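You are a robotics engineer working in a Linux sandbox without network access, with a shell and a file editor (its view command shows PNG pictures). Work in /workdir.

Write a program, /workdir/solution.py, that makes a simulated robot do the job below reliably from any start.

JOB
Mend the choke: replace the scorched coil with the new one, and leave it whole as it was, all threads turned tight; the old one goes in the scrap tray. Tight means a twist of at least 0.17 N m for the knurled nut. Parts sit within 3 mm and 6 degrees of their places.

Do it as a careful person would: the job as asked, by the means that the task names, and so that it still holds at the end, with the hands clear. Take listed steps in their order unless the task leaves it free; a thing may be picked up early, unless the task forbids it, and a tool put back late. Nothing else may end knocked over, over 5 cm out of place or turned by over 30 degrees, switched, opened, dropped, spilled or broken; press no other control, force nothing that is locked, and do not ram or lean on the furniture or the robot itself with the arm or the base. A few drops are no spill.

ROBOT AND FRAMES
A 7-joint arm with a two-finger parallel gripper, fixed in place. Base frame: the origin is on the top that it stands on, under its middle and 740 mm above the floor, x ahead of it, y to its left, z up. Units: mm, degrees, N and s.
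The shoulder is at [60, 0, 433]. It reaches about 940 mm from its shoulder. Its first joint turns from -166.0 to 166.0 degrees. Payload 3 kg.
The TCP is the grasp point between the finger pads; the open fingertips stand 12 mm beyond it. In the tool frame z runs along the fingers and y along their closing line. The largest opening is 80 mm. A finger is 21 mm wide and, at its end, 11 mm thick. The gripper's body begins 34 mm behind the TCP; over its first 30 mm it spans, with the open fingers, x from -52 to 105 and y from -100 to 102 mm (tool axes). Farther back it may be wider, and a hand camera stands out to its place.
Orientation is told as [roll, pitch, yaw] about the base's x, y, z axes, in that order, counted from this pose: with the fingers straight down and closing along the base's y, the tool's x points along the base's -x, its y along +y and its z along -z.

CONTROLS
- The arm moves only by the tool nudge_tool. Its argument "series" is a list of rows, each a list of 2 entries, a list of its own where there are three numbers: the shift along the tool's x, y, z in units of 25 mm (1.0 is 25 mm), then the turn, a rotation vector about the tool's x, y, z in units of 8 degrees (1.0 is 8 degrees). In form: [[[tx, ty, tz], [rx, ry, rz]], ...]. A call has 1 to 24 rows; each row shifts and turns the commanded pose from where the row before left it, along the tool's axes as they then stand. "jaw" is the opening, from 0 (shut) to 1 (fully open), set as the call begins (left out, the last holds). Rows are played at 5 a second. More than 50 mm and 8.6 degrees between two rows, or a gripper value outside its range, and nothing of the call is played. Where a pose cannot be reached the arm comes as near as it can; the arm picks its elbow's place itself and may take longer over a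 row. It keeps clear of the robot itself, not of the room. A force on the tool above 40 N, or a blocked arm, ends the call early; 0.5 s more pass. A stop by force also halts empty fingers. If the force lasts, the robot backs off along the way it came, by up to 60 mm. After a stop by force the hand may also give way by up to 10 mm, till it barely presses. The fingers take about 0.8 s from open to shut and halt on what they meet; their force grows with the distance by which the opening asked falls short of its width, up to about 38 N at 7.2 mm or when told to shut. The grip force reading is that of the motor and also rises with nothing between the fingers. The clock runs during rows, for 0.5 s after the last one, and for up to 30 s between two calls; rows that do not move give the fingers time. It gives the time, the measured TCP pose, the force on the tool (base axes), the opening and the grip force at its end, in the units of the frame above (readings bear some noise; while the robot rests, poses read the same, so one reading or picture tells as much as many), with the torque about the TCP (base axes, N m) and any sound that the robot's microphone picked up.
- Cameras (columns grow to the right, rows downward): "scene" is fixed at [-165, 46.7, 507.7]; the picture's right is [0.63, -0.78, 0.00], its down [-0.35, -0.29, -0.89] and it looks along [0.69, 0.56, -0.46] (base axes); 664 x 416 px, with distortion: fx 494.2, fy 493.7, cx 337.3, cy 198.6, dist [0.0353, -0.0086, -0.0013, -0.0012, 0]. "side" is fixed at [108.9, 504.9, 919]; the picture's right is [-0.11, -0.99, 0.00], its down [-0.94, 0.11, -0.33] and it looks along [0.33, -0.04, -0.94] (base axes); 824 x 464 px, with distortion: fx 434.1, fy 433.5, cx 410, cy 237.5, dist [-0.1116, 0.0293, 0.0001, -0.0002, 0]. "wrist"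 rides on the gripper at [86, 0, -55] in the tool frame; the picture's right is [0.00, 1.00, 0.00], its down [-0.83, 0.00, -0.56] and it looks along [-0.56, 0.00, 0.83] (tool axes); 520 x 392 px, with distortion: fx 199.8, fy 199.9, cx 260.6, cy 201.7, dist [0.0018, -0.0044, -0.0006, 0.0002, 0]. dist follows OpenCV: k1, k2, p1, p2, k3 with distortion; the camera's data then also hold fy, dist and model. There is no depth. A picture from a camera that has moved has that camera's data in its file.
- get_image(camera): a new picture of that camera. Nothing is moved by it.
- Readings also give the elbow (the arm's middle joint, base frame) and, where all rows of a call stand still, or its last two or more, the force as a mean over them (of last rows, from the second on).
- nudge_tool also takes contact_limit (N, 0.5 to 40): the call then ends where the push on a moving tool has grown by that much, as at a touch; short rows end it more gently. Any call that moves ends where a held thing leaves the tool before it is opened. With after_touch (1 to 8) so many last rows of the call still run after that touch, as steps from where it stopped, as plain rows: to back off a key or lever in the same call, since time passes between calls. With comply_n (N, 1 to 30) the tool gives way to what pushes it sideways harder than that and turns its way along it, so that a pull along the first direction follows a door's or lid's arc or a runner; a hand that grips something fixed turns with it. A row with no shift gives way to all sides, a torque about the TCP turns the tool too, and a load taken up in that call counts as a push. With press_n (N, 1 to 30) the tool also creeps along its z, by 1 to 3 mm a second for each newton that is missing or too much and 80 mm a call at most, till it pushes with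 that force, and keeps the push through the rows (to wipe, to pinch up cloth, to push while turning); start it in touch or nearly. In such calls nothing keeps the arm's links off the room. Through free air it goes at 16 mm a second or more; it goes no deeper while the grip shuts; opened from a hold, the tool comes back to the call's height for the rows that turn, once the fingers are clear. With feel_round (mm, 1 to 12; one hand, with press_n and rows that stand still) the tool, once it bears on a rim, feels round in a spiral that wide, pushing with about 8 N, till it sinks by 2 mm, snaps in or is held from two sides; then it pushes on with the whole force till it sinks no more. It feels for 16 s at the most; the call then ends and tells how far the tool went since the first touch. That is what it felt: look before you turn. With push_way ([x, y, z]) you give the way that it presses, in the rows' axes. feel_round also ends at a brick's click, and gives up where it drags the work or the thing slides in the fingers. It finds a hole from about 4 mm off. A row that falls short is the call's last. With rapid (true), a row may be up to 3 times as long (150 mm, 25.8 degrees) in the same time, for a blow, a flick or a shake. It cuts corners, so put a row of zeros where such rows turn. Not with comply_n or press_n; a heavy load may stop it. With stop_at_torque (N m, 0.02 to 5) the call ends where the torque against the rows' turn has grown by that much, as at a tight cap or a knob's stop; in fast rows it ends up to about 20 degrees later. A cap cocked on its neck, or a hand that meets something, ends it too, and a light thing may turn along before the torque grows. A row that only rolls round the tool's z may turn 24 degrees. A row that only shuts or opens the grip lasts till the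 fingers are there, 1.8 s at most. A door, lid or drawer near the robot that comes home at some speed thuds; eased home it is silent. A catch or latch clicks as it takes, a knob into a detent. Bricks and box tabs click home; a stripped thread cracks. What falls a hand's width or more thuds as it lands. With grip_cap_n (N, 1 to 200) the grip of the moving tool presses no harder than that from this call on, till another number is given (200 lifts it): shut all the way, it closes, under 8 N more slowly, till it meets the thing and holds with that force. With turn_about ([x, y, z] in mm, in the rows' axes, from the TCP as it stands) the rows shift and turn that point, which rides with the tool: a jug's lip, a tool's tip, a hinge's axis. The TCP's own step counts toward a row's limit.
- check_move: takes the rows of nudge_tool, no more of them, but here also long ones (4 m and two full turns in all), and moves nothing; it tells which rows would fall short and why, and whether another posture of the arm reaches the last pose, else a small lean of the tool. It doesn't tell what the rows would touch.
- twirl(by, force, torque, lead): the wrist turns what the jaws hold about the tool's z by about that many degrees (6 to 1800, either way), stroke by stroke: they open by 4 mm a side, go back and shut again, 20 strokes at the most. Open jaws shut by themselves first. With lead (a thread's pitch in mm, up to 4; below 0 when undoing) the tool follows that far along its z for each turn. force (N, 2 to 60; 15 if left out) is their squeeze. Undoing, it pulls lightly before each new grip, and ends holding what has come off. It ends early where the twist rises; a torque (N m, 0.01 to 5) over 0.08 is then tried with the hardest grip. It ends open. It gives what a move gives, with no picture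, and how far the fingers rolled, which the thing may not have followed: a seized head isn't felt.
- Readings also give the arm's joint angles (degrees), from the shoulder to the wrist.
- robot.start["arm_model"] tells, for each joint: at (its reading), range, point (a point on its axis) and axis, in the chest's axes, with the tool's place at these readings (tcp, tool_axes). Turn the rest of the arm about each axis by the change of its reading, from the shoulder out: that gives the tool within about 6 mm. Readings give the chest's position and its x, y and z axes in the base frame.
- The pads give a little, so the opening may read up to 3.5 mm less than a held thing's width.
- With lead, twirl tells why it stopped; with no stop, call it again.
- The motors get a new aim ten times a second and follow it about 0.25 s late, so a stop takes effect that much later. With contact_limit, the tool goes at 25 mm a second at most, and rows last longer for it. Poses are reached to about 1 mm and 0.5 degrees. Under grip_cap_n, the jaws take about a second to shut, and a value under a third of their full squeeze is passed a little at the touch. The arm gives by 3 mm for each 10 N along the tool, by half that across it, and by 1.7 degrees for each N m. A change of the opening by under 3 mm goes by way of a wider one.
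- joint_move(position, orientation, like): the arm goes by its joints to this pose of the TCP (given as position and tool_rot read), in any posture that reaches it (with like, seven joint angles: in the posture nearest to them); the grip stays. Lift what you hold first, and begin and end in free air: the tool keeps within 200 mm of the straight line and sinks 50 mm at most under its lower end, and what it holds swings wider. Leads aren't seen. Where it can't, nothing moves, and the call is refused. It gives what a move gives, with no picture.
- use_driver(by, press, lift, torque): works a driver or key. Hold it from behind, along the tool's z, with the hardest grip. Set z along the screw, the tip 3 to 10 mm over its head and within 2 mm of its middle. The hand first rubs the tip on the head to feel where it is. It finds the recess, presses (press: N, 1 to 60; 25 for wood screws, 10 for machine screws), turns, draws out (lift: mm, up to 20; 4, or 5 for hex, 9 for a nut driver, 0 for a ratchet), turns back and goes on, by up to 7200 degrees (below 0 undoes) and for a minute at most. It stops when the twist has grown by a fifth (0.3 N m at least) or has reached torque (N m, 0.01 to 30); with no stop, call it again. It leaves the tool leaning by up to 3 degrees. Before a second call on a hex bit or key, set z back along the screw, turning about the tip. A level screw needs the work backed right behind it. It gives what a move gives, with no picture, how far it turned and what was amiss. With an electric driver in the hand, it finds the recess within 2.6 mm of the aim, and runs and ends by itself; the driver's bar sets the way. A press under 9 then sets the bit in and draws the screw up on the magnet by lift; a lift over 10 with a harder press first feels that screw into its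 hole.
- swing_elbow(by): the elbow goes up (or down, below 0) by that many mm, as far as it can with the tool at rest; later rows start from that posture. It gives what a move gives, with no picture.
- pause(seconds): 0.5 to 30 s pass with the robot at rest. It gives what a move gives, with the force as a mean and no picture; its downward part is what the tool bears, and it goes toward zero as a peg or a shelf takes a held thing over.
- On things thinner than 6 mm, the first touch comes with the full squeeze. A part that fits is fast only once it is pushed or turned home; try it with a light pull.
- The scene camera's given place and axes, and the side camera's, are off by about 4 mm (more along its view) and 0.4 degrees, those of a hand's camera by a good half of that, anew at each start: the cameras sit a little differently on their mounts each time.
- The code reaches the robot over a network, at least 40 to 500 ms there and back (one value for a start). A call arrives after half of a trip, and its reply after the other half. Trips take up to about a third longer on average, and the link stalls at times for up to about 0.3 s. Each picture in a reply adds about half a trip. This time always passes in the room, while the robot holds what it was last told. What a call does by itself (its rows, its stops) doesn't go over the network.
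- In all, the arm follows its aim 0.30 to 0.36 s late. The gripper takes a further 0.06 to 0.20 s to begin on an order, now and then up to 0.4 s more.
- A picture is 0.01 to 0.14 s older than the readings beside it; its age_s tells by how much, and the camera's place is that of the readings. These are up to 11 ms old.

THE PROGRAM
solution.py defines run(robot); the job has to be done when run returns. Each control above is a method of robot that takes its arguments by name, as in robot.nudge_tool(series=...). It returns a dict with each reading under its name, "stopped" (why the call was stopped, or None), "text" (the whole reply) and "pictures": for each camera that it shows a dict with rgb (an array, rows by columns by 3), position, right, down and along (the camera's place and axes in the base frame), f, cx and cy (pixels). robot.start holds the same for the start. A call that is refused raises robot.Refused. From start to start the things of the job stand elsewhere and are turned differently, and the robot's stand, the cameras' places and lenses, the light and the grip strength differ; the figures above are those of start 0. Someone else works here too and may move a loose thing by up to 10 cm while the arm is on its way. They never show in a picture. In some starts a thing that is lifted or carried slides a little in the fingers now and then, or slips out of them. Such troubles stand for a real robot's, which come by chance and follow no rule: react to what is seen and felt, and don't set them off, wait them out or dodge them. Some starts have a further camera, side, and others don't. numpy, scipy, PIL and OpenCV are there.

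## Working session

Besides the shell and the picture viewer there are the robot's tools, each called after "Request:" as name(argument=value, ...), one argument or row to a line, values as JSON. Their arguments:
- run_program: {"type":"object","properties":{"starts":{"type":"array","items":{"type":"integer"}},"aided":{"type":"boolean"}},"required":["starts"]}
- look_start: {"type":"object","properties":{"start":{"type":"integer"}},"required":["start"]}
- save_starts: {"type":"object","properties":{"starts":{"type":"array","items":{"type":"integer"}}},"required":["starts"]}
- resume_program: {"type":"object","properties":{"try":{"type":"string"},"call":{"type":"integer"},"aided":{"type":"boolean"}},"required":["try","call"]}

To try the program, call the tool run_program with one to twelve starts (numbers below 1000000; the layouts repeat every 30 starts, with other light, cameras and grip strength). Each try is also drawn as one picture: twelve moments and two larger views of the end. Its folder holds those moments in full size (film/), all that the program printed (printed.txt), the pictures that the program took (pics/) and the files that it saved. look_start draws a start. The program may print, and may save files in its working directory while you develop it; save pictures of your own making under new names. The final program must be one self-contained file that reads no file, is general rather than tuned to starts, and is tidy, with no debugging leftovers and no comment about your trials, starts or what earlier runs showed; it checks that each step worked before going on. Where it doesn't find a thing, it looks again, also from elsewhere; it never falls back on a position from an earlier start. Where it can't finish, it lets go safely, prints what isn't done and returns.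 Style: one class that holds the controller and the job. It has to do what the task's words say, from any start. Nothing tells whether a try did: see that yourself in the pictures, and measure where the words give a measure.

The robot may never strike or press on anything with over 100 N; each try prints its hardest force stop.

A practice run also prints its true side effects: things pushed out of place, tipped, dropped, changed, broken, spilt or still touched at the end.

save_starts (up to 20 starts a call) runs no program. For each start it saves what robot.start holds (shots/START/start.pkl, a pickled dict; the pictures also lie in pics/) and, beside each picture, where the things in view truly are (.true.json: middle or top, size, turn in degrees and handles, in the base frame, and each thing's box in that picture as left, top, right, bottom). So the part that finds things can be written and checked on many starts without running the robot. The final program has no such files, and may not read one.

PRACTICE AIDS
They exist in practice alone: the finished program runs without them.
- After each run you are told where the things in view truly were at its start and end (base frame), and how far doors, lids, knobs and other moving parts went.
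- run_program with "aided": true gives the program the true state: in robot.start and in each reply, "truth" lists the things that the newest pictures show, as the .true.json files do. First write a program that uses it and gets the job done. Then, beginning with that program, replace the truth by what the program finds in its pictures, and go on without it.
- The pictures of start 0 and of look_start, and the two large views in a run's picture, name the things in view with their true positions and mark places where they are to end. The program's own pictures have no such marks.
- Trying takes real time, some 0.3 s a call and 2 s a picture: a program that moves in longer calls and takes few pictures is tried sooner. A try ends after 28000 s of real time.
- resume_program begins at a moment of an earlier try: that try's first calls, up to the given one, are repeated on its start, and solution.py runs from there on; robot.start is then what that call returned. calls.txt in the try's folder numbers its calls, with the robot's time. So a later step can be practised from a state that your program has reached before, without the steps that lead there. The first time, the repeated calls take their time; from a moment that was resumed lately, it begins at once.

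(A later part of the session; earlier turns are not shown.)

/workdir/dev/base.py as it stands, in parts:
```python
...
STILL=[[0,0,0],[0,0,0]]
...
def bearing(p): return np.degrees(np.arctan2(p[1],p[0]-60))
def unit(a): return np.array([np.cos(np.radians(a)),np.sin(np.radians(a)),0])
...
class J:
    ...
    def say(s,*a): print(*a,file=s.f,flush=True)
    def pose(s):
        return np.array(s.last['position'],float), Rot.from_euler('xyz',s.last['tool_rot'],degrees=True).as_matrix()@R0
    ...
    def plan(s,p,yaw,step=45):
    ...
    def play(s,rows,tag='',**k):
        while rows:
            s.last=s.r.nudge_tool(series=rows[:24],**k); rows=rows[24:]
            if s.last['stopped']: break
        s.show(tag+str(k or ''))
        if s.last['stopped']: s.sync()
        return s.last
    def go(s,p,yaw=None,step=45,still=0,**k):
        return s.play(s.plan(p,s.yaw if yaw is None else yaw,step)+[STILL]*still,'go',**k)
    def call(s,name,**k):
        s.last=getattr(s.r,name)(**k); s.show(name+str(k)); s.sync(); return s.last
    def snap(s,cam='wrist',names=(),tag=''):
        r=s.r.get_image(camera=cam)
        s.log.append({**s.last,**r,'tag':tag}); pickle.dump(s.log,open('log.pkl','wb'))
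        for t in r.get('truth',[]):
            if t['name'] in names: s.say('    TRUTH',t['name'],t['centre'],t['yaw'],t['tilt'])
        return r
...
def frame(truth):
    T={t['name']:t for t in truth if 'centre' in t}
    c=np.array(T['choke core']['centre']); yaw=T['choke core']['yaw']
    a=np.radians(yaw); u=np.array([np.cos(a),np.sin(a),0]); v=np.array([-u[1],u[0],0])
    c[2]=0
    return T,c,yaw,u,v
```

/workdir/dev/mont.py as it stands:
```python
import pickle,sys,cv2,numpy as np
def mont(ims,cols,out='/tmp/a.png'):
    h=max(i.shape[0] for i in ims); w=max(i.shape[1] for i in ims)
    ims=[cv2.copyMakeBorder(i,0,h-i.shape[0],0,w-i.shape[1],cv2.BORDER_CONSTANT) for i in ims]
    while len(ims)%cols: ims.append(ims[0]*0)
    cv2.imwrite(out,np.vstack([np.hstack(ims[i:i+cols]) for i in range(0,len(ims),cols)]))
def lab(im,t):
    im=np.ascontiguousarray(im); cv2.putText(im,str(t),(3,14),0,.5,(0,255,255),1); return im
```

```bash
cd /workdir; d=$(ls -d runs/* | tail -1); cut -c1-250 $d/log.txt | sed 's/  */ /g; s/ j \[[^]]*\]//; s/stopped in row/STOP/; s/the force on the tool changed by as much as//; s/spacer ring \[[67][12].*//' | grep -v "^ TRUTH $"
```

```text
new coil offset [-0.1 0. -0. ] hover 109
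 271.0 21 go [668. -39.1 110.1] 5 e [-0.4 -0.8 1.1] [0.1 0. 0.1] F [-0.1, 0.1, -1.5] T [-0.03, 0.0, 0.01] op 43.0 38 
 275.6 26 go{'contact_limit': 6} [668. -37.9 59.1] 5 e [-0.4 0.4 5.1] [0.1 0. 0.1] F [-0.4, 0.6, -2.3] T [0.02, 0.01, 0.0] op 43.0 38 STOP 19:  was asked; the commanded pose 
 276.9 27 rest [668.1 -38. 59.5] 5 e [ 0.1 -0.1 0.4] [0. 0. 0.] F [-0.22, 0.07, -2.39] T [0.01, -0.02, -0.01] op 43.0 38 
 TRUTH new coil [668.0, -38.0, 40.0] 5.0 1
 278.9 30 {'jaw': 0.725} [667.9 -37.3 149.6] 5 e [-0.1 0.6 -0.4] [ 0.1 0. -0. ] F [0.5, 0.3, 0.2] T [0.02, 0.01, -0.02] op 58.2 0 
 TRUTH new coil [668.0, -38.0, 39.0] 5.0 0
spacer ring offset [-0.9 0.3 -0. ] hover 86.5
 291.3 43 go [668.9 -37.8 87.6] 5 e [-0.3 0.8 1.1] [ 0.1 0. -0.4] F [-0.5, -0.7, -0.3] T [-0.05, -0.02, 0.0] op 32.4 38 
 292.9 46 go{'contact_limit': 6} [669.5 -38.6 78.6] 5 e [ 0.3 -0. 13.1] [ 0.1 0. -0.4] F [-0.7, -0.6, -0.4] T [-0.04, 0.04, 0.02] op 32.4 38 STOP 5:  was asked; the commanded 
 294.2 49 rest [669.6 -38.6 78.7] 5 e [0.1 0. 0.1] [0. 0. 0.] F [-0.56, 0.01, -0.03] T [0.04, 0.02, -0.02] op 32.4 38 
 TRUTH spacer ring [669.0, -39.0, 71.0] -139.0 0
 296.5 52 {'jaw': 0.6} [669.7 -38.3 150.8] 5 e [0.2 0.3 0.8] [0.1 0. 0.5] F [0.0, 0.9, -0.2] T [0.01, 0.01, 0.0] op 47.6 0 
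 TRUTH spacer ring [668.0, -38.0, 62.0] -138.0 0
iron yoke offset [ 0.6 1.3 -0. ] hover 110
 309.6 72 go [666.7 -39.2 109. ] 40 e [-1. 0.4 -1. ] [-0.2 -0.1 0.2] F [0.2, 0.5, -3.9] T [0.01, 0.04, 0.0] op 26.2 38 
 312.6 78 go{'contact_limit': 6} [667.7 -38.7 80.2] 40 e [0. 0.9 3.2] [-0.2 -0.1 0.3] F [0.1, -0.3, -2.7] T [-0.08, 0.1, -0.02] op 26.2 38 STOP 11:  was asked; the commanded p
 313.9 82 rest [667.7 -38.8 80.2] 40 e [ 0. -0.1 0. ] [0. 0. 0.] F [-0.64, 0.05, -2.41] T [0.14, -0.19, 0.09] op 26.2 38 
 TRUTH iron yoke [669.0, -38.0, 74.0] -140.0 0
 315.7 85 {'jaw': 0.5} [667.5 -37.9 149.7] 40 e [-0.2 0.8 -0.3] [-0.2 -0.1 -0.1] F [-0.1, -0.2, 0.5] T [-0.03, 0.0, -0.01] op 39.7 0 
 TRUTH iron yoke [669.0, -38.0, 74.0] -140.0 0
insulating bar offset [ 0.7 1. -0. ] hover 109.5
 328.8 102 go [667.5 -40.1 110. ] 40 e [-0.1 -0.8 0.5] [ 0.1 0.1 -0.3] F [0.3, -0.2, -0.6] T [0.04, -0.02, -0.01] op 21.2 38 
 330.9 105 go{'contact_limit': 6} [667.4 -39.6 95.7] 40 e [-0.2 -0.3 5.2] [ 0.1 0.1 -0. ] F [-0.9, 0.1, -0.2] T [0.05, 0.0, 0.03] op 21.2 38 STOP 7:  was asked; the commanded p
 332.3 108 rest [667.4 -39.8 95.7] 40 e [ 0. -0.2 0. ] [0.1 0.1 0.1] F [-1.2, 2.04, 0.48] T [-0.12, 0.12, 0.02] op 21.2 38 
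 TRUTH insulating bar [668.0, -39.0, 86.0] -139.0 0
 334.6 112 {'jaw': 0.45} [666.8 -40.3 149.7] 40 e [-0.6 -0.7 -0.3] [0.2 0.1 0.1] F [0.3, -0.2, 0.3] T [-0.03, -0.03, 0.02] op 36.1 0 
 TRUTH insulating bar [668.0, -39.0, 86.0] -139.0 0
clamp bar offset [-0.2 -0.3 -0. ] hover 132.5
 347.4 126 go [668. -39.4 132.8] 40 e [-0.5 -1.4 0.3] [0. 0. 0.1] F [0.3, 0.5, -1.1] T [0.01, 0.0, -0.01] op 23.6 38 
 350.5 130 go{'contact_limit': 6} [668.6 -38.5 104.7] 40 e [ 0.1 -0.5 4.2] [-0.1 -0.1 0.3] F [-1.6, -1.0, 2.1] T [-0.21, 0.08, 0.05] op 23.6 38 STOP 11:  was asked; the commande
 351.9 133 rest [668.5 -38.6 104.7] 40 e [-0.1 -0.1 0. ] [-0. 0. -0.1] F [-0.56, 0.06, 0.34] T [0.03, -0.06, 0.06] op 23.6 38 
 TRUTH clamp bar [669.0, -38.0, 96.0] -140.0 0
 353.6 137 {'jaw': 0.475} [668.3 -37.6 150.1] 40 e [-0.3 0.9 0.1] [-0.1 -0.1 -0.1] F [-0.6, -0.2, 0.8] T [0.02, 0.01, -0.01] op 38.7 0 
 TRUTH clamp bar [669.0, -38.0, 96.0] -140.0 0
knurled nut offset [ 1.5 0.7 -0. ]
 372.0 156 go [ 589.2 -104. 132. ] -165 e [ 0.3 0.8 -1. ] [-0.3 0.2 -0.7] F [-1.0, -0.4, -0.4] T [-0.02, 0.0, -0.01] op 23.9 38 
 374.0 159 go{'contact_limit': 4} [ 588.9 -104.6 122.7] -164 e [ 0. 0.2 10.7] [-0.2 0.3 -0.2] F [-0.5, -0.8, -0.7] T [-0.01, 0.0, 0.02] op 23.9 38 STOP 7:  was asked; the co
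 375.3 162 rest [ 588.9 -104.6 122.7] -164 e [0. 0. 0.] [0. 0. 0.] F [-0.13, -0.23, 0.06] T [0.01, 0.05, 0.0] op 23.9 38 
 TRUTH knurled nut [502.0, 71.0, 10.0] 33.0 0
 TRUTH knurled nut [590.0, -104.0, 117.0] -130.0 0
 379.6 175 in{'jaw': 0, 'stop_at_torque': 0.15} [ 589.8 -105.6 121.9] -116 e [ 0.9 -1. 1.2] [-0. -0.3 -0.4] F [4.67, -1.23, 0.29] T [0.04, -0.12, 0.0] op 24.3 38 
 388.6 190 in{'jaw': 0, 'stop_at_torque': 0.15} [ 589.4 -105.6 119.8] -117 e [ 0.5 -1. -0. ] [ 0. -0.2 -0.7] F [4.82, -3.41, 0.0] T [0.05, 0.03, 0.03] op 23.7 39 
 397.3 205 in{'jaw': 0, 'stop_at_torque': 0.15} [ 589.8 -105. 118.3] -117 e [ 0.9 -0.4 -0.7] [-0. -0.3 -0.7] F [5.81, -4.25, -0.1] T [0.03, 0.07, 0.02] op 23.7 38 
 406.4 219 in{'jaw': 0, 'stop_at_torque': 0.15} [ 589.4 -105.9 119. ] -117 e [ 0.5 -1.3 0.9] [ 0. -0.4 -0.8] F [2.72, -2.99, 0.55] T [0.01, 0.04, -0.01] op 24.4 38 
 415.1 236 in{'jaw': 0, 'stop_at_torque': 0.15} [ 589.4 -105.5 116.9] -117 e [ 0.5 -0.9 -0.3] [ 0. -0.4 -0.8] F [5.02, -3.28, 0.03] T [0.08, 0.12, 0.01] op 23.5 38 
 424.0 252 in{'jaw': 0, 'stop_at_torque': 0.15} [ 589.5 -105.4 116.4] -117 e [ 0.6 -0.8 0. ] [ 0.2 -0.3 -0.8] F [4.52, -3.02, -0.13] T [0.07, 0.13, 0.03] op 24.1 38 
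 432.9 267 in{'jaw': 0, 'stop_at_torque': 0.15} [ 589.6 -105.4 114.9] -117 e [ 0.7 -0.8 -0.6] [-0.1 -0.2 -0.5] F [5.21, -3.63, -0.05] T [0.03, -0.11, 0.02] op 23.8 38 
 441.6 282 in{'jaw': 0, 'stop_at_torque': 0.15} [ 590.1 -104. 113.5] -117 e [ 1.2 0.6 -1.1] [ 0.1 -0.3 -0.6] F [7.11, 0.52, 0.06] T [-0.01, 0.13, 0.03] op 23.6 38 
 450.6 297 in{'jaw': 0, 'stop_at_torque': 0.15} [ 589.6 -105.1 113.3] -117 e [ 0.7 -0.5 -0.5] [ 0.1 -0.3 -0.5] F [4.71, -2.9, -0.05] T [-0.01, 0.02, -0.01] op 24.2 38 
 456.6 304 rest [ 588.5 -103.9 112.8] -164 e [-0.4 0.7 -0.1] [ 0.1 -0.3 -0.2] F [0.07, -0.2, -0.18] T [-0.04, -0.04, -0.03] op 33.1 0 
 TRUTH knurled nut [502.0, 71.0, 10.0] 33.0 0
 TRUTH knurled nut [590.0, -104.0, 109.0] -56.0 0
 458.3 306 more [ 588.8 -105.1 112.5] -166 e [-0.1 -0.5 -0.4] [ 0.1 -0.3 -0.3] F [-0.02, 0.0, -0.16] T [-0.01, -0.02, -0.03] op 33.1 0 
 459.9 307 more [ 588.5 -104.8 113.5] -168 e [-0.4 -0.2 0.6] [ 0.1 -0.3 -0.1] F [0.02, 0.15, -0.01] T [-0.02, -0.01, 0.04] op 33.1 0 
 461.4 308 more [ 588.5 -104.8 113.5] -170 e [-0.4 -0.2 0.6] [ 0.1 -0.3 -0.1] F [-0.02, 0.14, -0.09] T [0.03, -0.04, 0.01] op 33.1 0 
 462.9 309 more [ 588.5 -104.8 113.3] -172 e [-0.4 -0.2 0.4] [ 0. -0.3 0.1] F [-0.14, -0.28, -0.14] T [0.02, 0.0, -0.01] op 33.1 0 
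 464.4 310 more [ 588.4 -104.8 113.2] -174 e [-0.5 -0.2 0.3] [ 0. -0.3 -0.2] F [0.04, -0.16, 0.07] T [-0.03, -0.01, -0.02] op 33.1 0 
 466.0 310 more [ 588.4 -104.9 113.2] -176 e [-0.5 -0.3 0.3] [ 0. -0.3 -0.2] F [0.22, -0.14, -0.18] T [-0.02, 0.03, 0.01] op 33.1 0 
 467.5 311 {'jaw': 0.5} [ 588.4 -106. 169.7] -176 e [-0.5 -1.4 -0.3] [ 0. -0.3 -0.2] F [-0.6, 0.0, 0.3] T [0.0, 0.01, -0.03] op 40.2 0 
 TRUTH knurled nut [502.0, 71.0, 10.0] 33.0 0
 TRUTH knurled nut [590.0, -104.0, 109.0] -56.0 0
knurled nut offset [ 1.4 0.8 -0. ]
 488.3 331 go [744.7 26.5 134.1] -151 e [-0.1 -0.2 1.1] [ 0.2 -0.1 -0.2] F [0.2, 0.5, 0.2] T [0.02, 0.03, 0.0] op 24.0 38 
 489.5 333 go{'contact_limit': 4} [745.1 26.7 133.2] -151 e [ 0.3 -0. 21.2] [ 0.2 -0.1 0. ] F [-0.4, -0.4, 2.1] T [0.01, -0.03, -0.01] op 24.0 38 STOP 3:  was asked; the comma
 490.8 336 rest [745.1 26.8 133.3] -151 e [0. 0.1 0.1] [0. 0. 0.] F [0.35, -0.17, 1.54] T [-0.01, 0.0, 0.02] op 24.0 38 
 TRUTH knurled nut [746.0, 27.0, 127.0] -117.0 0
 TRUTH knurled nut [590.0, -104.0, 109.0] -56.0 0
 496.0 348 in{'jaw': 0, 'stop_at_torque': 0.15} [745.2 26.1 132.6] -103 e [ 0.1 -0.6 1.3] [-0. -0.2 -0.1] F [-1.07, 0.4, 4.26] T [0.05, -0.01, -0.04] op 24.0 38 
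 505.1 361 in{'jaw': 0, 'stop_at_torque': 0.15} [744.8 26.7 130.4] -103 e [-0.3 0. -0. ] [ 0.2 -0. -0.1] F [-0.03, -0.21, 0.54] T [0.0, 0.01, 0.02] op 24.0 38 
 513.4 374 in{'jaw': 0, 'stop_at_torque': 0.15} [746. 26.4 129.3] -103 e [ 0.9 -0.3 -0.3] [-0. -0.1 -0.3] F [0.45, -0.09, 1.49] T [0.01, -0.01, -0.01] op 23.6 38 
 522.2 390 in{'jaw': 0, 'stop_at_torque': 0.15} [745.4 26.4 128.8] -103 e [ 0.3 -0.3 0.1] [ 0.1 -0.1 -0.1] F [-0.18, -0.84, 1.81] T [0.0, -0.05, 0.02] op 24.3 38 
 531.1 409 in{'jaw': 0, 'stop_at_torque': 0.15} [745. 26.4 127.8] -103 e [-0.1 -0.3 -0. ] [ 0.1 -0. -0.1] F [0.0, 0.07, 0.06] T [0.01, 0.04, 0.0] op 0.0 27 
 539.8 418 in{'jaw': 0, 'stop_at_torque': 0.15} [746.1 27. 126.1] -103 e [ 1. 0.3 -0.9] [-0. -0.1 -0.1] F [0.11, 0.27, 0.15] T [0.01, -0.01, 0.01] op 0.0 30 
 548.5 427 in{'jaw': 0, 'stop_at_torque': 0.15} [744.5 26.7 125.1] -103 e [-0.6 0. -1. ] [ 0. 0. -0.3] F [-0.15, -0.16, 0.05] T [0.02, 0.02, -0.03] op 0.0 29 
 557.2 436 in{'jaw': 0, 'stop_at_torque': 0.15} [745.3 26.3 125.2] -103 e [ 0.2 -0.4 -0. ] [ 0.1 -0. -0.3] F [-0.14, 0.2, 1.09] T [0.04, 0.01, 0.0] op 0.0 29 
 566.2 448 in{'jaw': 0, 'stop_at_torque': 0.15} [745.4 26.8 125.1] -103 e [0.3 0.1 0.7] [ 0.1 -0. -0.6] F [2.44, 2.14, 4.68] T [0.0, -0.09, 0.03] op 0.0 30 
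 572.7 454 rest [745. 26.4 122.6] -151 e [-0.1 -0.3 -0.9] [-0.1 -0. -0.3] F [-0.17, 0.22, 0.06] T [0.01, 0.0, 0.0] op 34.2 0 
 TRUTH knurled nut [854.0, 12.0, 12.0] -148.0 55
 TRUTH knurled nut [591.0, -104.0, 109.0] -56.0 0
 574.4 456 more [744.9 26.2 122.5] -153 e [-0.2 -0.5 -1. ] [-0.1 -0. 0. ] F [-0.29, 0.0, 0.16] T [0.0, -0.01, -0.01] op 34.2 0 
 576.0 457 more [744.9 26.2 122.4] -155 e [-0.2 -0.5 -1.1] [-0.1 -0. -0.1] F [-0.07, -0.04, -0.21] T [-0.03, -0.01, -0.01] op 34.2 0 
 577.5 458 more [744.9 26.2 122.3] -157 e [-0.2 -0.5 -1.2] [-0.1 -0. -0.3] F [-0.02, -0.24, -0.14] T [0.01, -0.02, -0.01] op 34.2 0 
 579.0 459 more [744.8 26.2 122.5] -159 e [-0.3 -0.5 -1. ] [-0.1 0.1 -0.1] F [0.07, 0.17, 0.63] T [0.0, -0.02, -0.04] op 34.2 0 
 580.5 461 more [745.7 26.3 122.1] -161 e [ 0.6 -0.4 -1.4] [-0.1 0.1 -0.2] F [-0.14, -0.1, 0.12] T [-0.01, 0.01, -0.02] op 34.2 0 
 582.1 463 more [744.8 26.2 122.3] -163 e [-0.3 -0.5 -1.2] [-0.1 0.1 -0.2] F [0.1, 0.02, -0.32] T [-0.02, -0.01, -0.01] op 34.2 0 
 583.6 464 {'jaw': 0.5} [743.5 27.2 168.5] -163 e [-1.6 0.5 -1.5] [-0.1 -0. -0.2] F [0.7, -0.4, 0.5] T [0.0, -0.01, 0.0] op 39.8 0 
 TRUTH knurled nut [854.0, 12.0, 12.0] -148.0 55
 TRUTH knurled nut [591.0, -104.0, 109.0] -56.0 0
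```

```bash
cd /workdir; python3 - <<'E'
import sys; sys.path.insert(0,'dev')
from mont import *
L=pickle.load(open('runs/008_start7/log.pkl','rb'))
k=[i for i,r in enumerate(L) if r['tag']=='placed clamp bar'][0]
for r in L[k:]:
    print(r['tag'],r['clock'],[(t['name'][:5],t['centre'],t['yaw'],t['tilt']) for t in r['truth'] if t['name'] in('clamp bar','choke core')])
mont([lab(L[i]['pictures']['wrist']['rgb'][:370,40:480,::-1].copy(),L[i]['tag']) for i in (k,k+2,k+3,k+4,k+7,k+8)],3)
E
```

```text
placed clamp bar 353.6 [('choke', [668.0, -38.0, 57.0], -139.0, 0), ('clamp', [669.0, -38.0, 96.0], -140.0, 0)]
find knurled nut 356.8 [('choke', [668.0, -38.0, 57.0], -139.0, 0), ('clamp', [669.0, -38.0, 96.0], -140.0, 0)]
find knurled nut 370.9 [('choke', [668.0, -38.0, 57.0], -139.0, 0), ('clamp', [669.0, -38.0, 96.0], -140.0, 0)]
nut set 375.3 [('choke', [668.0, -38.0, 57.0], -140.0, 0), ('clamp', [669.0, -38.0, 96.0], -140.0, 0)]
nut tight 456.6 [('choke', [668.0, -38.0, 57.0], -140.0, 0), ('clamp', [667.0, -38.0, 103.0], -139.0, 5)]
nut done 467.5 [('choke', [668.0, -38.0, 57.0], -140.0, 0), ('clamp', [667.0, -38.0, 103.0], -139.0, 5)]
find knurled nut 473.1 [('choke', [668.0, -38.0, 57.0], -140.0, 0), ('clamp', [667.0, -38.0, 103.0], -139.0, 5)]
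find knurled nut 487.1 [('choke', [668.0, -38.0, 57.0], -140.0, 0), ('clamp', [667.0, -38.0, 103.0], -139.0, 5)]
nut set 490.8 [('choke', [668.0, -38.0, 57.0], -140.0, 0), ('clamp', [667.0, -38.0, 103.0], -139.0, 5)]
nut tight 572.7 [('choke', [672.0, -42.0, 57.0], -142.0, 0), ('clamp', [681.0, -55.0, 103.0], -152.0, 5)]
nut done 583.6 [('choke', [672.0, -42.0, 57.0], -142.0, 0), ('clamp', [681.0, -56.0, 103.0], -152.0, 5)]
```

View /tmp/a.png

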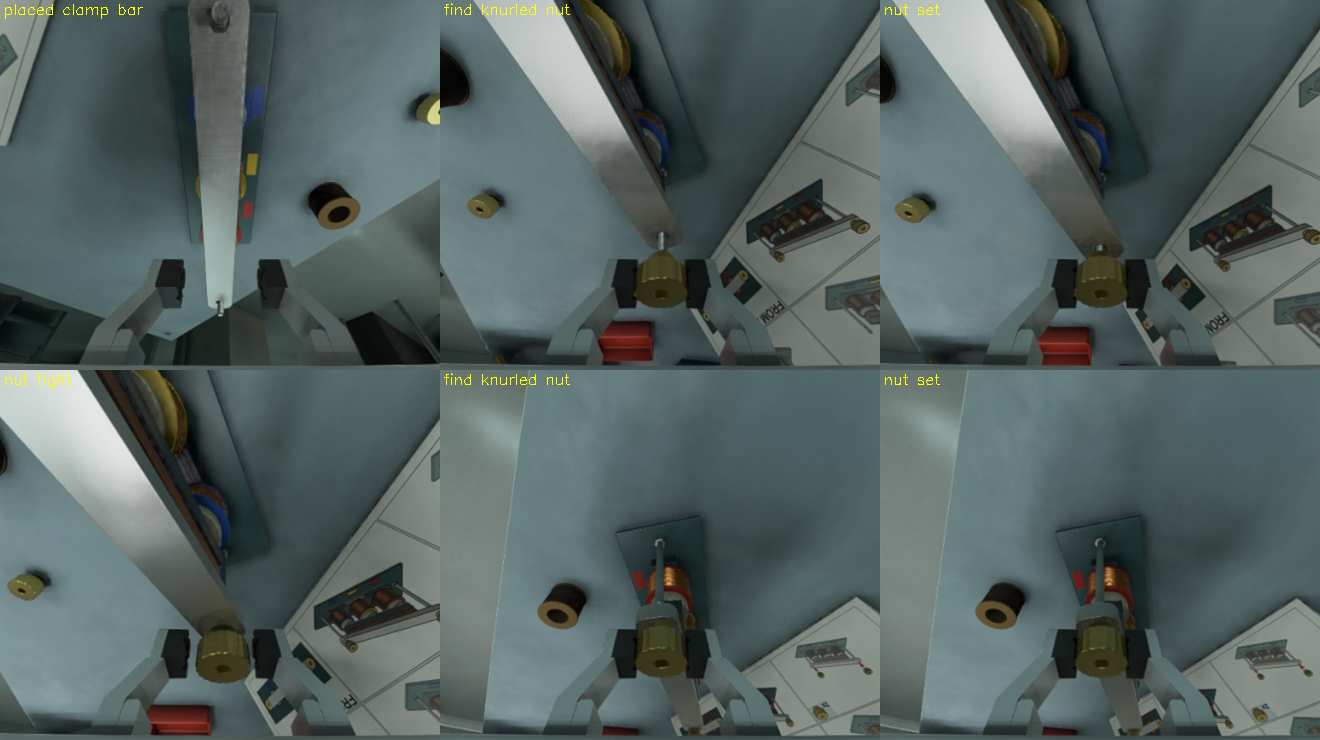

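```bash
cd /workdir; grep -n " 375\.\| 374\.\| 379\." runs/008_start7/calls.txt; cat dev/base.py - > solution.py <<'E'
def run(robot):
    j=J(robot); show=j.show; quiet=lambda t:None
    c=np.array([668.3,-38.3,0]); ya=40.2; u=unit(ya)
    j.show=quiet
    def find(name,near):
        r=j.snap(tag='find '+name)
        ts=[t for t in r['truth'] if t['name']==name and 'centre' in t]
        t=min(ts,key=lambda t:np.linalg.norm(np.array(t['centre'][:2])-near[:2]))
        return np.array(t['centre'])*[1,1,0],t['yaw']
    def pick(name,near,z,w):
        near=np.array(near,float)
        j.go(near+Z*170,0,jaw=(w+14)/80); j.go(near+Z*80); p,y=find(name,near)
        j.go(p+Z*(z+25),0); j.go(p+Z*z,step=10); j.play([STILL]*2,jaw=0); j.go(p+Z*170)
    def state(tag):
        r=j.snap(tag=tag)
        j.say(tag,[(t['name'][:5],t['centre'][2],t['yaw'],t['tilt']) for t in r['truth'] if t['name'] in('clamp bar','knurled nut')])
    def rundown(m,total,y1):
        z=j.pose()[0][2]-2
        while total>0:
            a=min(total,336); total-=a
            j.play([STILL]+j.plan(m+Z*z,y1)+j.plan(m+Z*z,y1-a),'in',jaw=0,stop_at_torque=0.12)
            if j.last['stopped']: j.say('stopped',total,j.last['stopped'])
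            z-=a/360
            j.play([STILL]+j.plan(m+Z*z,j.yaw)+j.plan(m+Z*z,y1),'back',jaw=.42)
    def creep(m,step,n,lim):
        j.play([STILL]*2,jaw=0); out=[]
        for i in range(n):
            j.play(j.plan(j.p,j.yaw-step)+[STILL]); out.append(j.last['torque'][2])
            if out[-1]>lim: break
        j.say('creep',step,out,j.last['opening'],j.last['force']); j.play([STILL]*2); j.say('   hold',j.last['torque'])
        j.play([STILL]*2,jaw=.42)
    A=c-u*102; B=c+u*102
    rundown(A,5.7*360,j.yaw); state('A down')
    j.go(A+Z*170); j.go(A+Z*170,0)
    pick('knurled nut',[501,71,0],15.5,25); y1=bearing(B)+207
    j.go(B+Z*170,bearing(B)); j.go(B+Z*135,y1)
    q=j.pose()[0]; d=(find('knurled nut',q)[0]-q)*[1,1,0]
    j.go(B-d+Z*133); j.go(B-d+Z*112,step=2,contact_limit=4); state('B set')
    rundown(B,5.6*360,y1); state('B down')
    creep(B,10,30,.12); state('B snug')
    for n,lim,step in ((A,.25,6),(B,.25,4),(A,.25,3),(B,.25,3)):
        j.go(j.p*[1,1,0]+Z*145,jaw=.45); j.go(n+Z*145,bearing(n)+180); j.go(n+Z*116.5,step=15)
        creep(n,step,50,lim); state('tight')
    j.go(j.p*[1,1,0]+Z*200)
    print('done')
E
```

```text
228:228 374.0 s nudge_tool
229:229 375.3 s nudge_tool
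230:230 375.4 s get_image
231:231 379.6 s nudge_tool
```

Request:
resume_program(
  try="runs/008_start7",
  call=229,
  aided=true,
)

```text
start 7: the program ran to its end; ended at 716 s after 206 calls; force stops 0; side effects: none; picture: runs/009_start7/film.png
truly, at the start (base frame, mm): choke core middle [669.0, -39.0, 57.0], turned -140.0 degrees; red choke coil middle [714.0, 0.0, 39.0], turned -140.0 degrees; spacer ring middle [714.0, 0.0, 62.0], turned -140.0 degrees; new coil middle [379.0, 51.0, 17.0], turned -1.0 degrees; spacer ring middle [669.0, -39.0, 62.0], turned -140.0 degrees; blue choke coil middle [623.0, -78.0, 39.0], turned -140.0 degrees; spacer ring middle [623.0, -78.0, 62.0], turned -140.0 degrees; iron yoke middle [669.0, -39.0, 74.0], turned -140.0 degrees; insulating bar middle [669.0, -39.0, 86.0], turned -140.0 degrees; clamp bar middle [669.0, -39.0, 96.0], turned -140.0 degrees; knurled nut middle [746.0, 27.0, 111.0], turned -140.0 degrees; knurled nut middle [591.0, -105.0, 111.0], turned -140.0 degrees; scorched coil middle [669.0, -39.0, 39.0], turned -140.0 degrees; scrap tray top [204.0, -131.0, 4.0], turned -164.0 degrees; leaflet middle [583.0, -306.0, 133.0], turned 178.0 degrees; scrap tray middle [204.0, -131.0, 15.0], turned -164.0 degrees
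truly, at the end (base frame, mm): choke core middle [668.0, -38.0, 57.0], turned -140.0 degrees; red choke coil middle [714.0, 0.0, 39.0], turned -140.0 degrees; spacer ring middle [714.0, 0.0, 62.0], turned -140.0 degrees; new coil middle [668.0, -38.0, 39.0], turned 1.0 degrees; spacer ring middle [668.0, -38.0, 62.0], turned -139.0 degrees; blue choke coil middle [623.0, -77.0, 39.0], turned -140.0 degrees; spacer ring middle [623.0, -77.0, 62.0], turned -140.0 degrees; iron yoke middle [669.0, -38.0, 74.0], turned -140.0 degrees; insulating bar middle [668.0, -39.0, 86.0], turned -140.0 degrees; clamp bar middle [669.0, -38.0, 96.0], turned -140.0 degrees; knurled nut middle [746.0, 28.0, 111.0], turned -119.0 degrees; knurled nut middle [590.0, -104.0, 111.0], turned 162.0 degrees; scorched coil middle [620.0, 90.0, 17.0], turned -144.0 degrees; leaflet middle [583.0, -306.0, 133.0], turned 178.0 degrees
done
```

```bash
cd /workdir; d=$(ls -d runs/* | tail -1); cut -c1-450 $d/log.txt
```

```text
stopped 1716.0 stopped in row 15: the torque grew by the amount asked; the commanded pose is now the measured one
A down [('clamp', 96.0, -140.0, 0), ('knurl', 10.0, 33.0, 0), ('knurl', 112.0, 47.0, 0)]
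B set [('clamp', 96.0, -140.0, 0), ('knurl', 123.0, -118.0, 0), ('knurl', 112.0, 47.0, 0)]
B down [('clamp', 96.0, -140.0, 0), ('knurl', 112.0, 24.0, 0), ('knurl', 112.0, 47.0, 0)]
creep 10 [-0.03, 0.03, 0.05, 0.02, 0.04, 0.05, 0.08, -0.02, 0.05, 0.05, 0.02, 0.02, 0.03, 0.03, 0.0, 0.07, 0.01, 0.03, 0.02, 0.0, 0.01, 0.01, 0.03, -0.03, 0.02, -0.01, 0.05, 0.0, 0.05, 0.05] 24.0 [-4.0, 2.4, 0.7]
   hold [-0.02, -0.09, 0.01]
B snug [('clamp', 96.0, -140.0, 0), ('knurl', 112.0, 82.0, 0), ('knurl', 112.0, 47.0, 0)]
creep 6 [-0.01, 0.0, 0.02, 0.03, 0.01, 0.02, 0.02, 0.04, 0.0, 0.02, 0.03, 0.04, 0.06, 0.04, 0.03, 0.05, 0.03, 0.03, 0.03, 0.03, 0.05, 0.02, 0.03, 0.04, 0.03, 0.01, 0.01, 0.04, 0.04, 0.08, 0.01, 0.02, 0.03, 0.03, 0.06, 0.08, 0.06, 0.1, 0.11, 0.07, 0.27] 24.2 [-0.1, 0.8, -0.4]
   hold [0.04, 0.1, 0.2]
tight [('clamp', 96.0, -139.0, 0), ('knurl', 112.0, 82.0, 0), ('knurl', 111.0, 162.0, 0)]
creep 4 [0.03, 0.03, 0.03, 0.02, 0.04, 0.07, 0.05, 0.08, 0.03, 0.05, 0.08, 0.07, 0.05, 0.08, 0.08, 0.08, 0.07, 0.09, 0.06, 0.02, 0.13, 0.08, 0.1, 0.07, 0.07, 0.13, 0.11, 0.1, 0.09, 0.09, 0.11, 0.1, 0.14, 0.11, 0.09, 0.12, 0.18, 0.1, 0.07, 0.14, 0.13, 0.24, 0.17, 0.08, 0.23, 0.17, 0.19, 0.18, 0.31] 23.9 [-1.9, 0.1, -1.1]
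   hold [-0.07, 0.11, 0.08]
tight [('clamp', 96.0, -139.0, 0), ('knurl', 111.0, -115.0, 0), ('knurl', 111.0, 162.0, 0)]
creep 3 [0.32] 24.2 [-1.0, -1.2, -0.3]
   hold [-0.18, 0.08, 0.22]
tight [('clamp', 96.0, -139.0, 0), ('knurl', 111.0, -115.0, 0), ('knurl', 111.0, 162.0, 0)]
creep 3 [0.05, 0.07, 0.02, 0.13, 0.17, 0.26] 23.4 [-0.5, -0.6, 3.2]
   hold [0.09, 0.08, 0.01]
tight [('clamp', 96.0, -140.0, 0), ('knurl', 111.0, -119.0, 0), ('knurl', 111.0, 162.0, 0)]
```

```bash
cd /workdir; cat dev/base.py - > solution.py <<'E'
def run(robot):
    j=J(robot); show=j.show; quiet=lambda t:None
    T,c,yaw,u,v=frame(robot.start['truth'])
    mode={669:0,565:1,546:2,590:3}[int(c[0])]
    nuts=sorted({tuple(t['centre']) for t in robot.start['truth'] if t['name']=='knurled nut'},key=lambda n:np.hypot(n[0]-60,n[1]))
    A,B=[np.array(n)*[1,1,0] for n in nuts]
    j.show=quiet
    j.go([*j.p[:2],350]); j.go(c+Z*350,bearing(c))
    def at(n):
        j.go(j.p*[1,1,0]+Z*max(150,j.p[2]),jaw=.45); j.go(n+Z*150,bearing(n)+45); j.go(n+Z*116.5,step=15); j.play([STILL]*2,jaw=0)
    def ny():
        r=j.snap(); return min((t for t in r['truth'] if t['name']=='knurled nut'),key=lambda t:np.linalg.norm(t['centre']-j.p))['yaw']
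    def creep(step,n,every=3):
        out=[]
        for i in range(n):
            j.play(j.plan(j.p,j.yaw-step)); out.append(j.last['torque'][2])
            if 'sound' in j.last['text'] or j.last['stopped']: out.append(j.last['text'].split('\n')[-1])
            if i%every==every-1: out.append(f"[{j.last['tool_rot'][2]}:{ny():.0f} {j.last['opening']}]")
        j.say('creep',step,*out)
    def tw(**k):
        j.show=show; j.call('twirl',**k); j.show=quiet; j.say('nut',ny())
    at(A); j.say('nut',ny(),j.last['tool_rot'])
    if mode==0:
        creep(2,24); creep(0,3); creep(-2,12); creep(2,12)
    if mode==1:
        creep(-8,6); at(B); creep(-8,6)
        at(A); tw(by=360,force=20,torque=.25,lead=1); at(B); tw(by=360,force=20,torque=.25,lead=1)
        at(A); creep(-1,12); creep(1,18)
    if mode==2:
        creep(-1,12); creep(1,24)
        for t in (.2,.3,.4):
            j.show=show; j.play(j.plan(j.p,j.yaw+10)); j.play(sum([j.plan(j.p,j.yaw-1.5) for i in range(20)],[]),stop_at_torque=t); j.show=quiet; j.say(ny())
    if mode==3:
        for t in (.3,.5,.8,1.5): tw(by=90,force=40,torque=t,lead=1)
        j.play([STILL]*2,jaw=0); creep(-1,12)
    j.go(j.p+Z*60,jaw=.5)
    print('done')
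E
```

```text
(no output)
```

Request:
run_program(
  starts=[7,13,26,17],
  aided=true,
)

```text
start 7: the program ran to its end; ended at 62 s after 76 calls; force stops 0; side effects: none; picture: runs/010_start7/film.png
truly, at the start (base frame, mm): choke core middle [669.0, -39.0, 57.0], turned -140.0 degrees; red choke coil middle [714.0, 0.0, 39.0], turned -140.0 degrees; spacer ring middle [714.0, 0.0, 62.0], turned -140.0 degrees; new coil middle [379.0, 51.0, 17.0], turned -1.0 degrees; spacer ring middle [669.0, -39.0, 62.0], turned -140.0 degrees; blue choke coil middle [623.0, -78.0, 39.0], turned -140.0 degrees; spacer ring middle [623.0, -78.0, 62.0], turned -140.0 degrees; iron yoke middle [669.0, -39.0, 74.0], turned -140.0 degrees; insulating bar middle [669.0, -39.0, 86.0], turned -140.0 degrees; clamp bar middle [669.0, -39.0, 96.0], turned -140.0 degrees; knurled nut middle [746.0, 27.0, 111.0], turned -140.0 degrees; knurled nut middle [591.0, -105.0, 111.0], turned -140.0 degrees; scorched coil middle [669.0, -39.0, 39.0], turned -140.0 degrees; scrap tray top [204.0, -131.0, 4.0], turned -164.0 degrees; leaflet middle [583.0, -306.0, 133.0], turned 178.0 degrees; scrap tray middle [204.0, -131.0, 15.0], turned -164.0 degrees
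truly, at the end (base frame, mm): choke core middle [669.0, -39.0, 57.0], turned -140.0 degrees; red choke coil middle [714.0, 0.0, 39.0], turned -140.0 degrees; spacer ring middle [714.0, 0.0, 62.0], turned -140.0 degrees; new coil middle [379.0, 51.0, 17.0], turned -1.0 degrees; spacer ring middle [669.0, -39.0, 62.0], turned -140.0 degrees; blue choke coil middle [623.0, -78.0, 39.0], turned -140.0 degrees; spacer ring middle [623.0, -78.0, 62.0], turned -140.0 degrees; iron yoke middle [669.0, -39.0, 74.0], turned -140.0 degrees; insulating bar middle [669.0, -39.0, 86.0], turned -140.0 degrees; clamp bar middle [669.0, -39.0, 96.0], turned -140.0 degrees; knurled nut middle [746.0, 27.0, 111.0], turned -140.0 degrees; knurled nut middle [591.0, -105.0, 111.0], turned -178.0 degrees; scorched coil middle [669.0, -39.0, 39.0], turned -140.0 degrees; scrap tray top [204.0, -131.0, 4.0], turned -164.0 degrees; leaflet middle [583.0, -306.0, 133.0], turned 178.0 degrees; scrap tray middle [204.0, -131.0, 15.0], turned -164.0 degrees
done

start 13: the program ran to its end; ended at 157 s after 84 calls; force stops 0; side effects: none; picture: runs/010_start13/film.png
truly, at the start (base frame, mm): choke core middle [565.0, 424.0, 57.0], turned -82.0 degrees; red choke coil middle [557.0, 484.0, 39.0], turned -82.0 degrees; spacer ring middle [557.0, 484.0, 62.0], turned -82.0 degrees; new coil middle [346.0, 407.0, 17.0], turned 94.0 degrees; spacer ring middle [565.0, 424.0, 62.0], turned -82.0 degrees; blue choke coil middle [574.0, 365.0, 39.0], turned -82.0 degrees; spacer ring middle [574.0, 365.0, 62.0], turned -82.0 degrees; iron yoke middle [565.0, 424.0, 74.0], turned -82.0 degrees; insulating bar middle [565.0, 424.0, 86.0], turned -82.0 degrees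; clamp bar middle [565.0, 424.0, 96.0], turned -82.0 degrees; knurled nut middle [551.0, 525.0, 111.0], turned -82.0 degrees; knurled nut middle [580.0, 323.0, 111.0], turned -82.0 degrees; scorched coil middle [565.0, 424.0, 39.0], turned -82.0 degrees; scrap tray top [411.0, 243.0, 4.0], turned -114.0 degrees; scrap tray middle [411.0, 243.0, 15.0], turned -114.0 degrees
truly, at the end (base frame, mm): choke core middle [564.0, 424.0, 57.0], turned -81.0 degrees; red choke coil middle [555.0, 483.0, 39.0], turned -81.0 degrees; spacer ring middle [555.0, 483.0, 62.0], turned -81.0 degrees; new coil middle [346.0, 407.0, 17.0], turned 94.0 degrees; spacer ring middle [564.0, 424.0, 62.0], turned -81.0 degrees; blue choke coil middle [573.0, 365.0, 39.0], turned -81.0 degrees; spacer ring middle [573.0, 365.0, 62.0], turned -81.0 degrees; iron yoke middle [564.0, 424.0, 74.0], turned -81.0 degrees; insulating bar middle [564.0, 424.0, 86.0], turned -81.0 degrees; clamp bar middle [564.0, 424.0, 96.0], turned -81.0 degrees; knurled nut middle [549.0, 525.0, 111.0], turned -107.0 degrees; knurled nut middle [580.0, 323.0, 111.0], turned -138.0 degrees; scorched coil middle [564.0, 424.0, 39.0], turned -81.0 degrees; scrap tray top [411.0, 243.0, 4.0], turned -114.0 degrees; scrap tray middle [411.0, 243.0, 15.0], turned -114.0 degrees; leaflet middle [816.0, 218.0, 133.0], turned -138.0 degrees
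done

start 26: the program ran to its end; ended at 88 s after 65 calls; force stops 0; side effects: none; picture: runs/010_start26/film.png
truly, at the start (base frame, mm): choke core middle [546.0, 435.0, 57.0], turned -100.0 degrees; red choke coil middle [556.0, 494.0, 39.0], turned -100.0 degrees; spacer ring middle [556.0, 494.0, 62.0], turned -100.0 degrees; new coil middle [250.0, 317.0, 17.0], turned -180.0 degrees; spacer ring middle [546.0, 435.0, 62.0], turned -100.0 degrees; blue choke coil middle [536.0, 376.0, 39.0], turned -100.0 degrees; spacer ring middle [536.0, 376.0, 62.0], turned -100.0 degrees; iron yoke middle [546.0, 435.0, 74.0], turned -100.0 degrees; insulating bar middle [546.0, 435.0, 86.0], turned -100.0 degrees; clamp bar middle [546.0, 435.0, 96.0], turned -100.0 degrees; knurled nut middle [564.0, 535.0, 111.0], turned -100.0 degrees; knurled nut middle [529.0, 334.0, 111.0], turned -100.0 degrees; scorched coil middle [546.0, 435.0, 39.0], turned -100.0 degrees; scrap tray top [416.0, 208.0, 4.0], turned -121.0 degrees
truly, at the end (base frame, mm): choke core middle [546.0, 435.0, 57.0], turned -100.0 degrees; red choke coil middle [556.0, 494.0, 39.0], turned -100.0 degrees; spacer ring middle [556.0, 494.0, 62.0], turned -100.0 degrees; new coil middle [250.0, 317.0, 17.0], turned -180.0 degrees; spacer ring middle [546.0, 435.0, 62.0], turned -100.0 degrees; blue choke coil middle [536.0, 376.0, 39.0], turned -100.0 degrees; spacer ring middle [536.0, 376.0, 62.0], turned -100.0 degrees; iron yoke middle [546.0, 435.0, 74.0], turned -100.0 degrees; insulating bar middle [546.0, 435.0, 86.0], turned -100.0 degrees; clamp bar middle [546.0, 435.0, 96.0], turned -100.0 degrees; knurled nut middle [564.0, 535.0, 111.0], turned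 -100.0 degrees; knurled nut middle [529.0, 334.0, 111.0], turned -143.0 degrees; scorched coil middle [546.0, 435.0, 39.0], turned -100.0 degrees; scrap tray top [416.0, 208.0, 4.0], turned -121.0 degrees; scrap tray middle [416.0, 208.0, 15.0], turned -121.0 degrees; leaflet middle [795.0, 292.0, 133.0], turned -138.0 degrees
done

start 17: the program ran to its end; ended at 95 s after 33 calls; force stops 0; side effects: none; picture: runs/010_start17/film.png
truly, at the start (base frame, mm): choke core middle [590.0, 374.0, 57.0], turned -116.0 degrees; red choke coil middle [617.0, 428.0, 39.0], turned -116.0 degrees; spacer ring middle [617.0, 428.0, 62.0], turned -116.0 degrees; new coil middle [352.0, 460.0, 17.0], turned -96.0 degrees; spacer ring middle [590.0, 374.0, 62.0], turned -116.0 degrees; blue choke coil middle [564.0, 320.0, 39.0], turned -116.0 degrees; spacer ring middle [564.0, 320.0, 62.0], turned -116.0 degrees; iron yoke middle [590.0, 374.0, 74.0], turned -116.0 degrees; insulating bar middle [590.0, 374.0, 86.0], turned -116.0 degrees; clamp bar middle [590.0, 374.0, 96.0], turned -116.0 degrees; knurled nut middle [635.0, 465.0, 111.0], turned -116.0 degrees; knurled nut middle [545.0, 283.0, 111.0], turned -116.0 degrees; scorched coil middle [590.0, 374.0, 39.0], turned -116.0 degrees; scrap tray top [346.0, 246.0, 4.0], turned -151.0 degrees; scrap tray middle [346.0, 246.0, 15.0], turned -151.0 degrees
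truly, at the end (base frame, mm): choke core middle [589.0, 374.0, 57.0], turned -117.0 degrees; red choke coil middle [616.0, 428.0, 39.0], turned -117.0 degrees; spacer ring middle [616.0, 428.0, 62.0], turned -117.0 degrees; new coil middle [352.0, 460.0, 17.0], turned -96.0 degrees; spacer ring middle [589.0, 374.0, 62.0], turned -117.0 degrees; blue choke coil middle [562.0, 320.0, 39.0], turned -117.0 degrees; spacer ring middle [562.0, 320.0, 62.0], turned -117.0 degrees; iron yoke middle [589.0, 374.0, 74.0], turned -117.0 degrees; insulating bar middle [589.0, 374.0, 86.0], turned -117.0 degrees; clamp bar middle [589.0, 374.0, 96.0], turned -117.0 degrees; knurled nut middle [635.0, 465.0, 111.0], turned -117.0 degrees; knurled nut middle [544.0, 283.0, 111.0], turned -161.0 degrees; scorched coil middle [589.0, 374.0, 39.0], turned -117.0 degrees; scrap tray top [346.0, 246.0, 4.0], turned -151.0 degrees; scrap tray middle [346.0, 246.0, 15.0], turned -151.0 degrees; leaflet middle [814.0, 220.0, 133.0], turned -138.0 degrees
done
```

```bash
cd /workdir; for d in runs/010*; do echo $d; cut -c1-600 $d/log.txt | sed 's/  */ /g; s/ j \[[^]]*\]//; s/ e \[.*\] F / F /'; done
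```

```text
runs/010_start13
nut -82.0 [0.1, -0.1, 76.7]
creep -8 -0.02 -0.03 0.02 [100.8:-58 24.1] -0.07 -0.03 -0.03 [124.7:-34 24.1]
creep -8 -0.03 -0.04 -0.03 [115.8:-58 24.0] -0.06 -0.01 -0.01 [140.0:-34 24.0]
 74.5 115 twirl{'by': 360, 'force': 20, 'torque': 0.25, 'lead': 1} [579.7 323.1 116.3] 147 F [0.17, 0.02, -0.29] T [0.02, 0.01, -0.04] op 37.4 0 the twist at the wrist rose to the torque asked for ['fingers rolled: 221.0', 'strokes: 5', 'stopped: the twist at the wrist rose to the torque asked for']
nut -136.0
 114.1 167 twirl{'by': 360, 'force': 20, 'torque': 0.25, 'lead': 1} [548.4 525.6 117.2] 93 F [0.09, -0.11, -0.13] T [0.0, 0.01, 0.03] op 38.2 0 ['fingers rolled: 360.0', 'strokes: 4']
nut -107.0
creep -1 -0.05 -0.17 -0.14 [79.5:-135 24.1] -0.06 -0.14 -0.04 [82.5:-135 24.0] -0.01 -0.05 -0.04 [85.8:-135 23.7] 0.05 -0.12 -0.14 [88.3:-135 23.4]
creep 1 0.14 0.38 0.38 [86.6:-135 23.4] 0.43 0.4 0.41 [83.4:-136 23.7] 0.4 0.38 0.33 [80.3:-137 24.3] 0.31 0.23 0.32 [77.5:-137 24.2] 0.25 0.26 0.19 [74.5:-138 24.3] 0.23 0.28 0.22 [71.3:-138 24.3]
runs/010_start17
nut -116.0 [0.3, -0.1, 75.2]
 25.6 35 twirl{'by': 90, 'force': 40, 'torque': 0.3, 'lead': 1} [544.9 282.2 115.9] 68 F [-0.06, -0.15, -0.04] T [0.01, -0.03, 0.02] op 37.6 0 the twist at the wrist rose to the torque asked for ['fingers rolled: 36.0', 'strokes: 2', 'stopped: the twist at the wrist rose to the torque asked for']
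nut -158.0
 44.2 66 twirl{'by': 90, 'force': 40, 'torque': 0.5, 'lead': 1} [544.9 282.6 115.8] -34 F [-0.16, 0.47, 0.25] T [-0.01, 0.06, -0.01] op 37.6 0 ['fingers rolled: 90.0', 'strokes: 3']
nut -169.0
 61.3 94 twirl{'by': 90, 'force': 40, 'torque': 0.8, 'lead': 1} [544.9 282.5 115.6] -63 F [0.03, 0.06, -0.08] T [0.02, 0.0, -0.02] op 37.6 0 ['fingers rolled: 90.0', 'strokes: 2']
nut -170.0
 76.2 116 twirl{'by': 90, 'force': 40, 'torque': 1.5, 'lead': 1} [545. 281.9 116. ] -93 F [0.22, -0.01, 0.02] T [0.01, 0.0, 0.01] op 37.6 0 ['fingers rolled: 90.0', 'strokes: 2']
nut -171.0
creep -1 -0.33 -0.37 -0.39 [-90.6:-169 23.9] -0.41 -0.36 -0.36 [-87.6:-166 23.9] -0.31 -0.34 -0.27 [-84.5:-164 24.0] -0.28 -0.35 -0.3 [-81.1:-160 24.0]
runs/010_start26
nut -100.0 [0.0, 0.3, 80.7]
creep -1 -0.06 -0.06 -0.08 [83.3:-97 24.2] -0.03 -0.07 -0.05 [86.2:-94 24.2] -0.07 -0.05 -0.02 [89.5:-91 24.2] -0.06 -0.05 -0.05 [92.4:-88 24.2]
creep 1 0.07 0.07 0.04 [89.6:-91 24.2] 0.05 0.06 0.06 [86.9:-94 24.2] 0.03 0.07 0.03 [83.7:-97 24.2] 0.09 0.05 0.04 [80.9:-100 24.2] 0.06 0.07 0.11 [77.9:-103 24.2] 0.08 0.05 0.08 [74.8:-106 24.2] 0.06 0.11 0.07 [71.9:-109 24.2] 0.13 0.05 0.08 [68.9:-112 24.2]
 61.9 128 [528.8 334.7 116. ] 78 F [0.8, 0.5, -2.9] T [0.0, -0.01, -0.07] op 24.2 44 
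 68.3 141 {'stop_at_torque': 0.2} [528.9 334.6 116. ] 56 F [-1.4, -0.9, 0.0] T [-0.13, -0.1, -0.16] op 24.2 44 stopped in row 16: the torque grew by the amount asked; the commanded pose is now the measured one ['stopped in row 16: the torque grew by the amount asked; the commanded pose is now the measured one']
-125.0
 71.1 148 [528.9 334.6 116. ] 66 F [-1.2, -1.1, 2.6] T [0.01, 0.02, -0.03] op 24.2 44 
 78.1 162 {'stop_at_torque': 0.3} [529.2 334.6 115.9] 36 F [-0.3, 0.2, 2.9] T [-0.01, 0.01, 0.14] op 23.8 44 
-135.0
 79.7 167 [529.2 334.7 115.9] 46 F [-1.5, 0.7, 3.4] T [-0.06, -0.05, -0.13] op 23.8 44 
 85.7 181 {'stop_at_torque': 0.4} [529.3 334.6 116. ] 20 F [1.0, -0.2, -0.2] T [0.16, 0.05, -0.12] op 23.4 44 stopped in row 19: the torque grew by the amount asked; the commanded pose is now the measured one ['stopped in row 19: the torque grew by the amount asked; the commanded pose is now the measured one']
-143.0
runs/010_start7
nut -140.0 [0.0, -0.1, 33.6]
creep 2 0.06 0.1 0.05 [28.0:-145 23.7] 0.03 0.07 0.13 [22.1:-151 23.7] 0.11 0.02 0.07 [15.9:-152 23.5] 0.09 0.1 0.12 [10.1:-157 23.4] 0.12 0.15 0.09 [4.1:-162 23.4] 0.19 0.16 0.23 [-1.8:-167 23.4] 0.22 0.21 0.19 [-7.5:-172 23.4] 0.2 0.14 0.36 [-13.6:-178 23.4]
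creep 0 0.09 0.09 0.1 [-14.1:-178 23.4]
creep -2 -0.29 -0.22 -0.11 [-8.7:-174 23.4] -0.14 -0.12 -0.11 [-2.5:-168 23.4] -0.12 -0.02 -0.03 [3.6:-162 23.4] 0.03 -0.11 -0.11 [9.5:-156 23.4]
creep 2 0.11 0.14 0.1 [4.2:-162 23.4] 0.14 0.14 0.18 [-1.8:-167 23.4] 0.18 0.1 0.24 [-7.9:-173 23.4] 0.19 0.31 0.29 [-13.5:-177 23.4]
```

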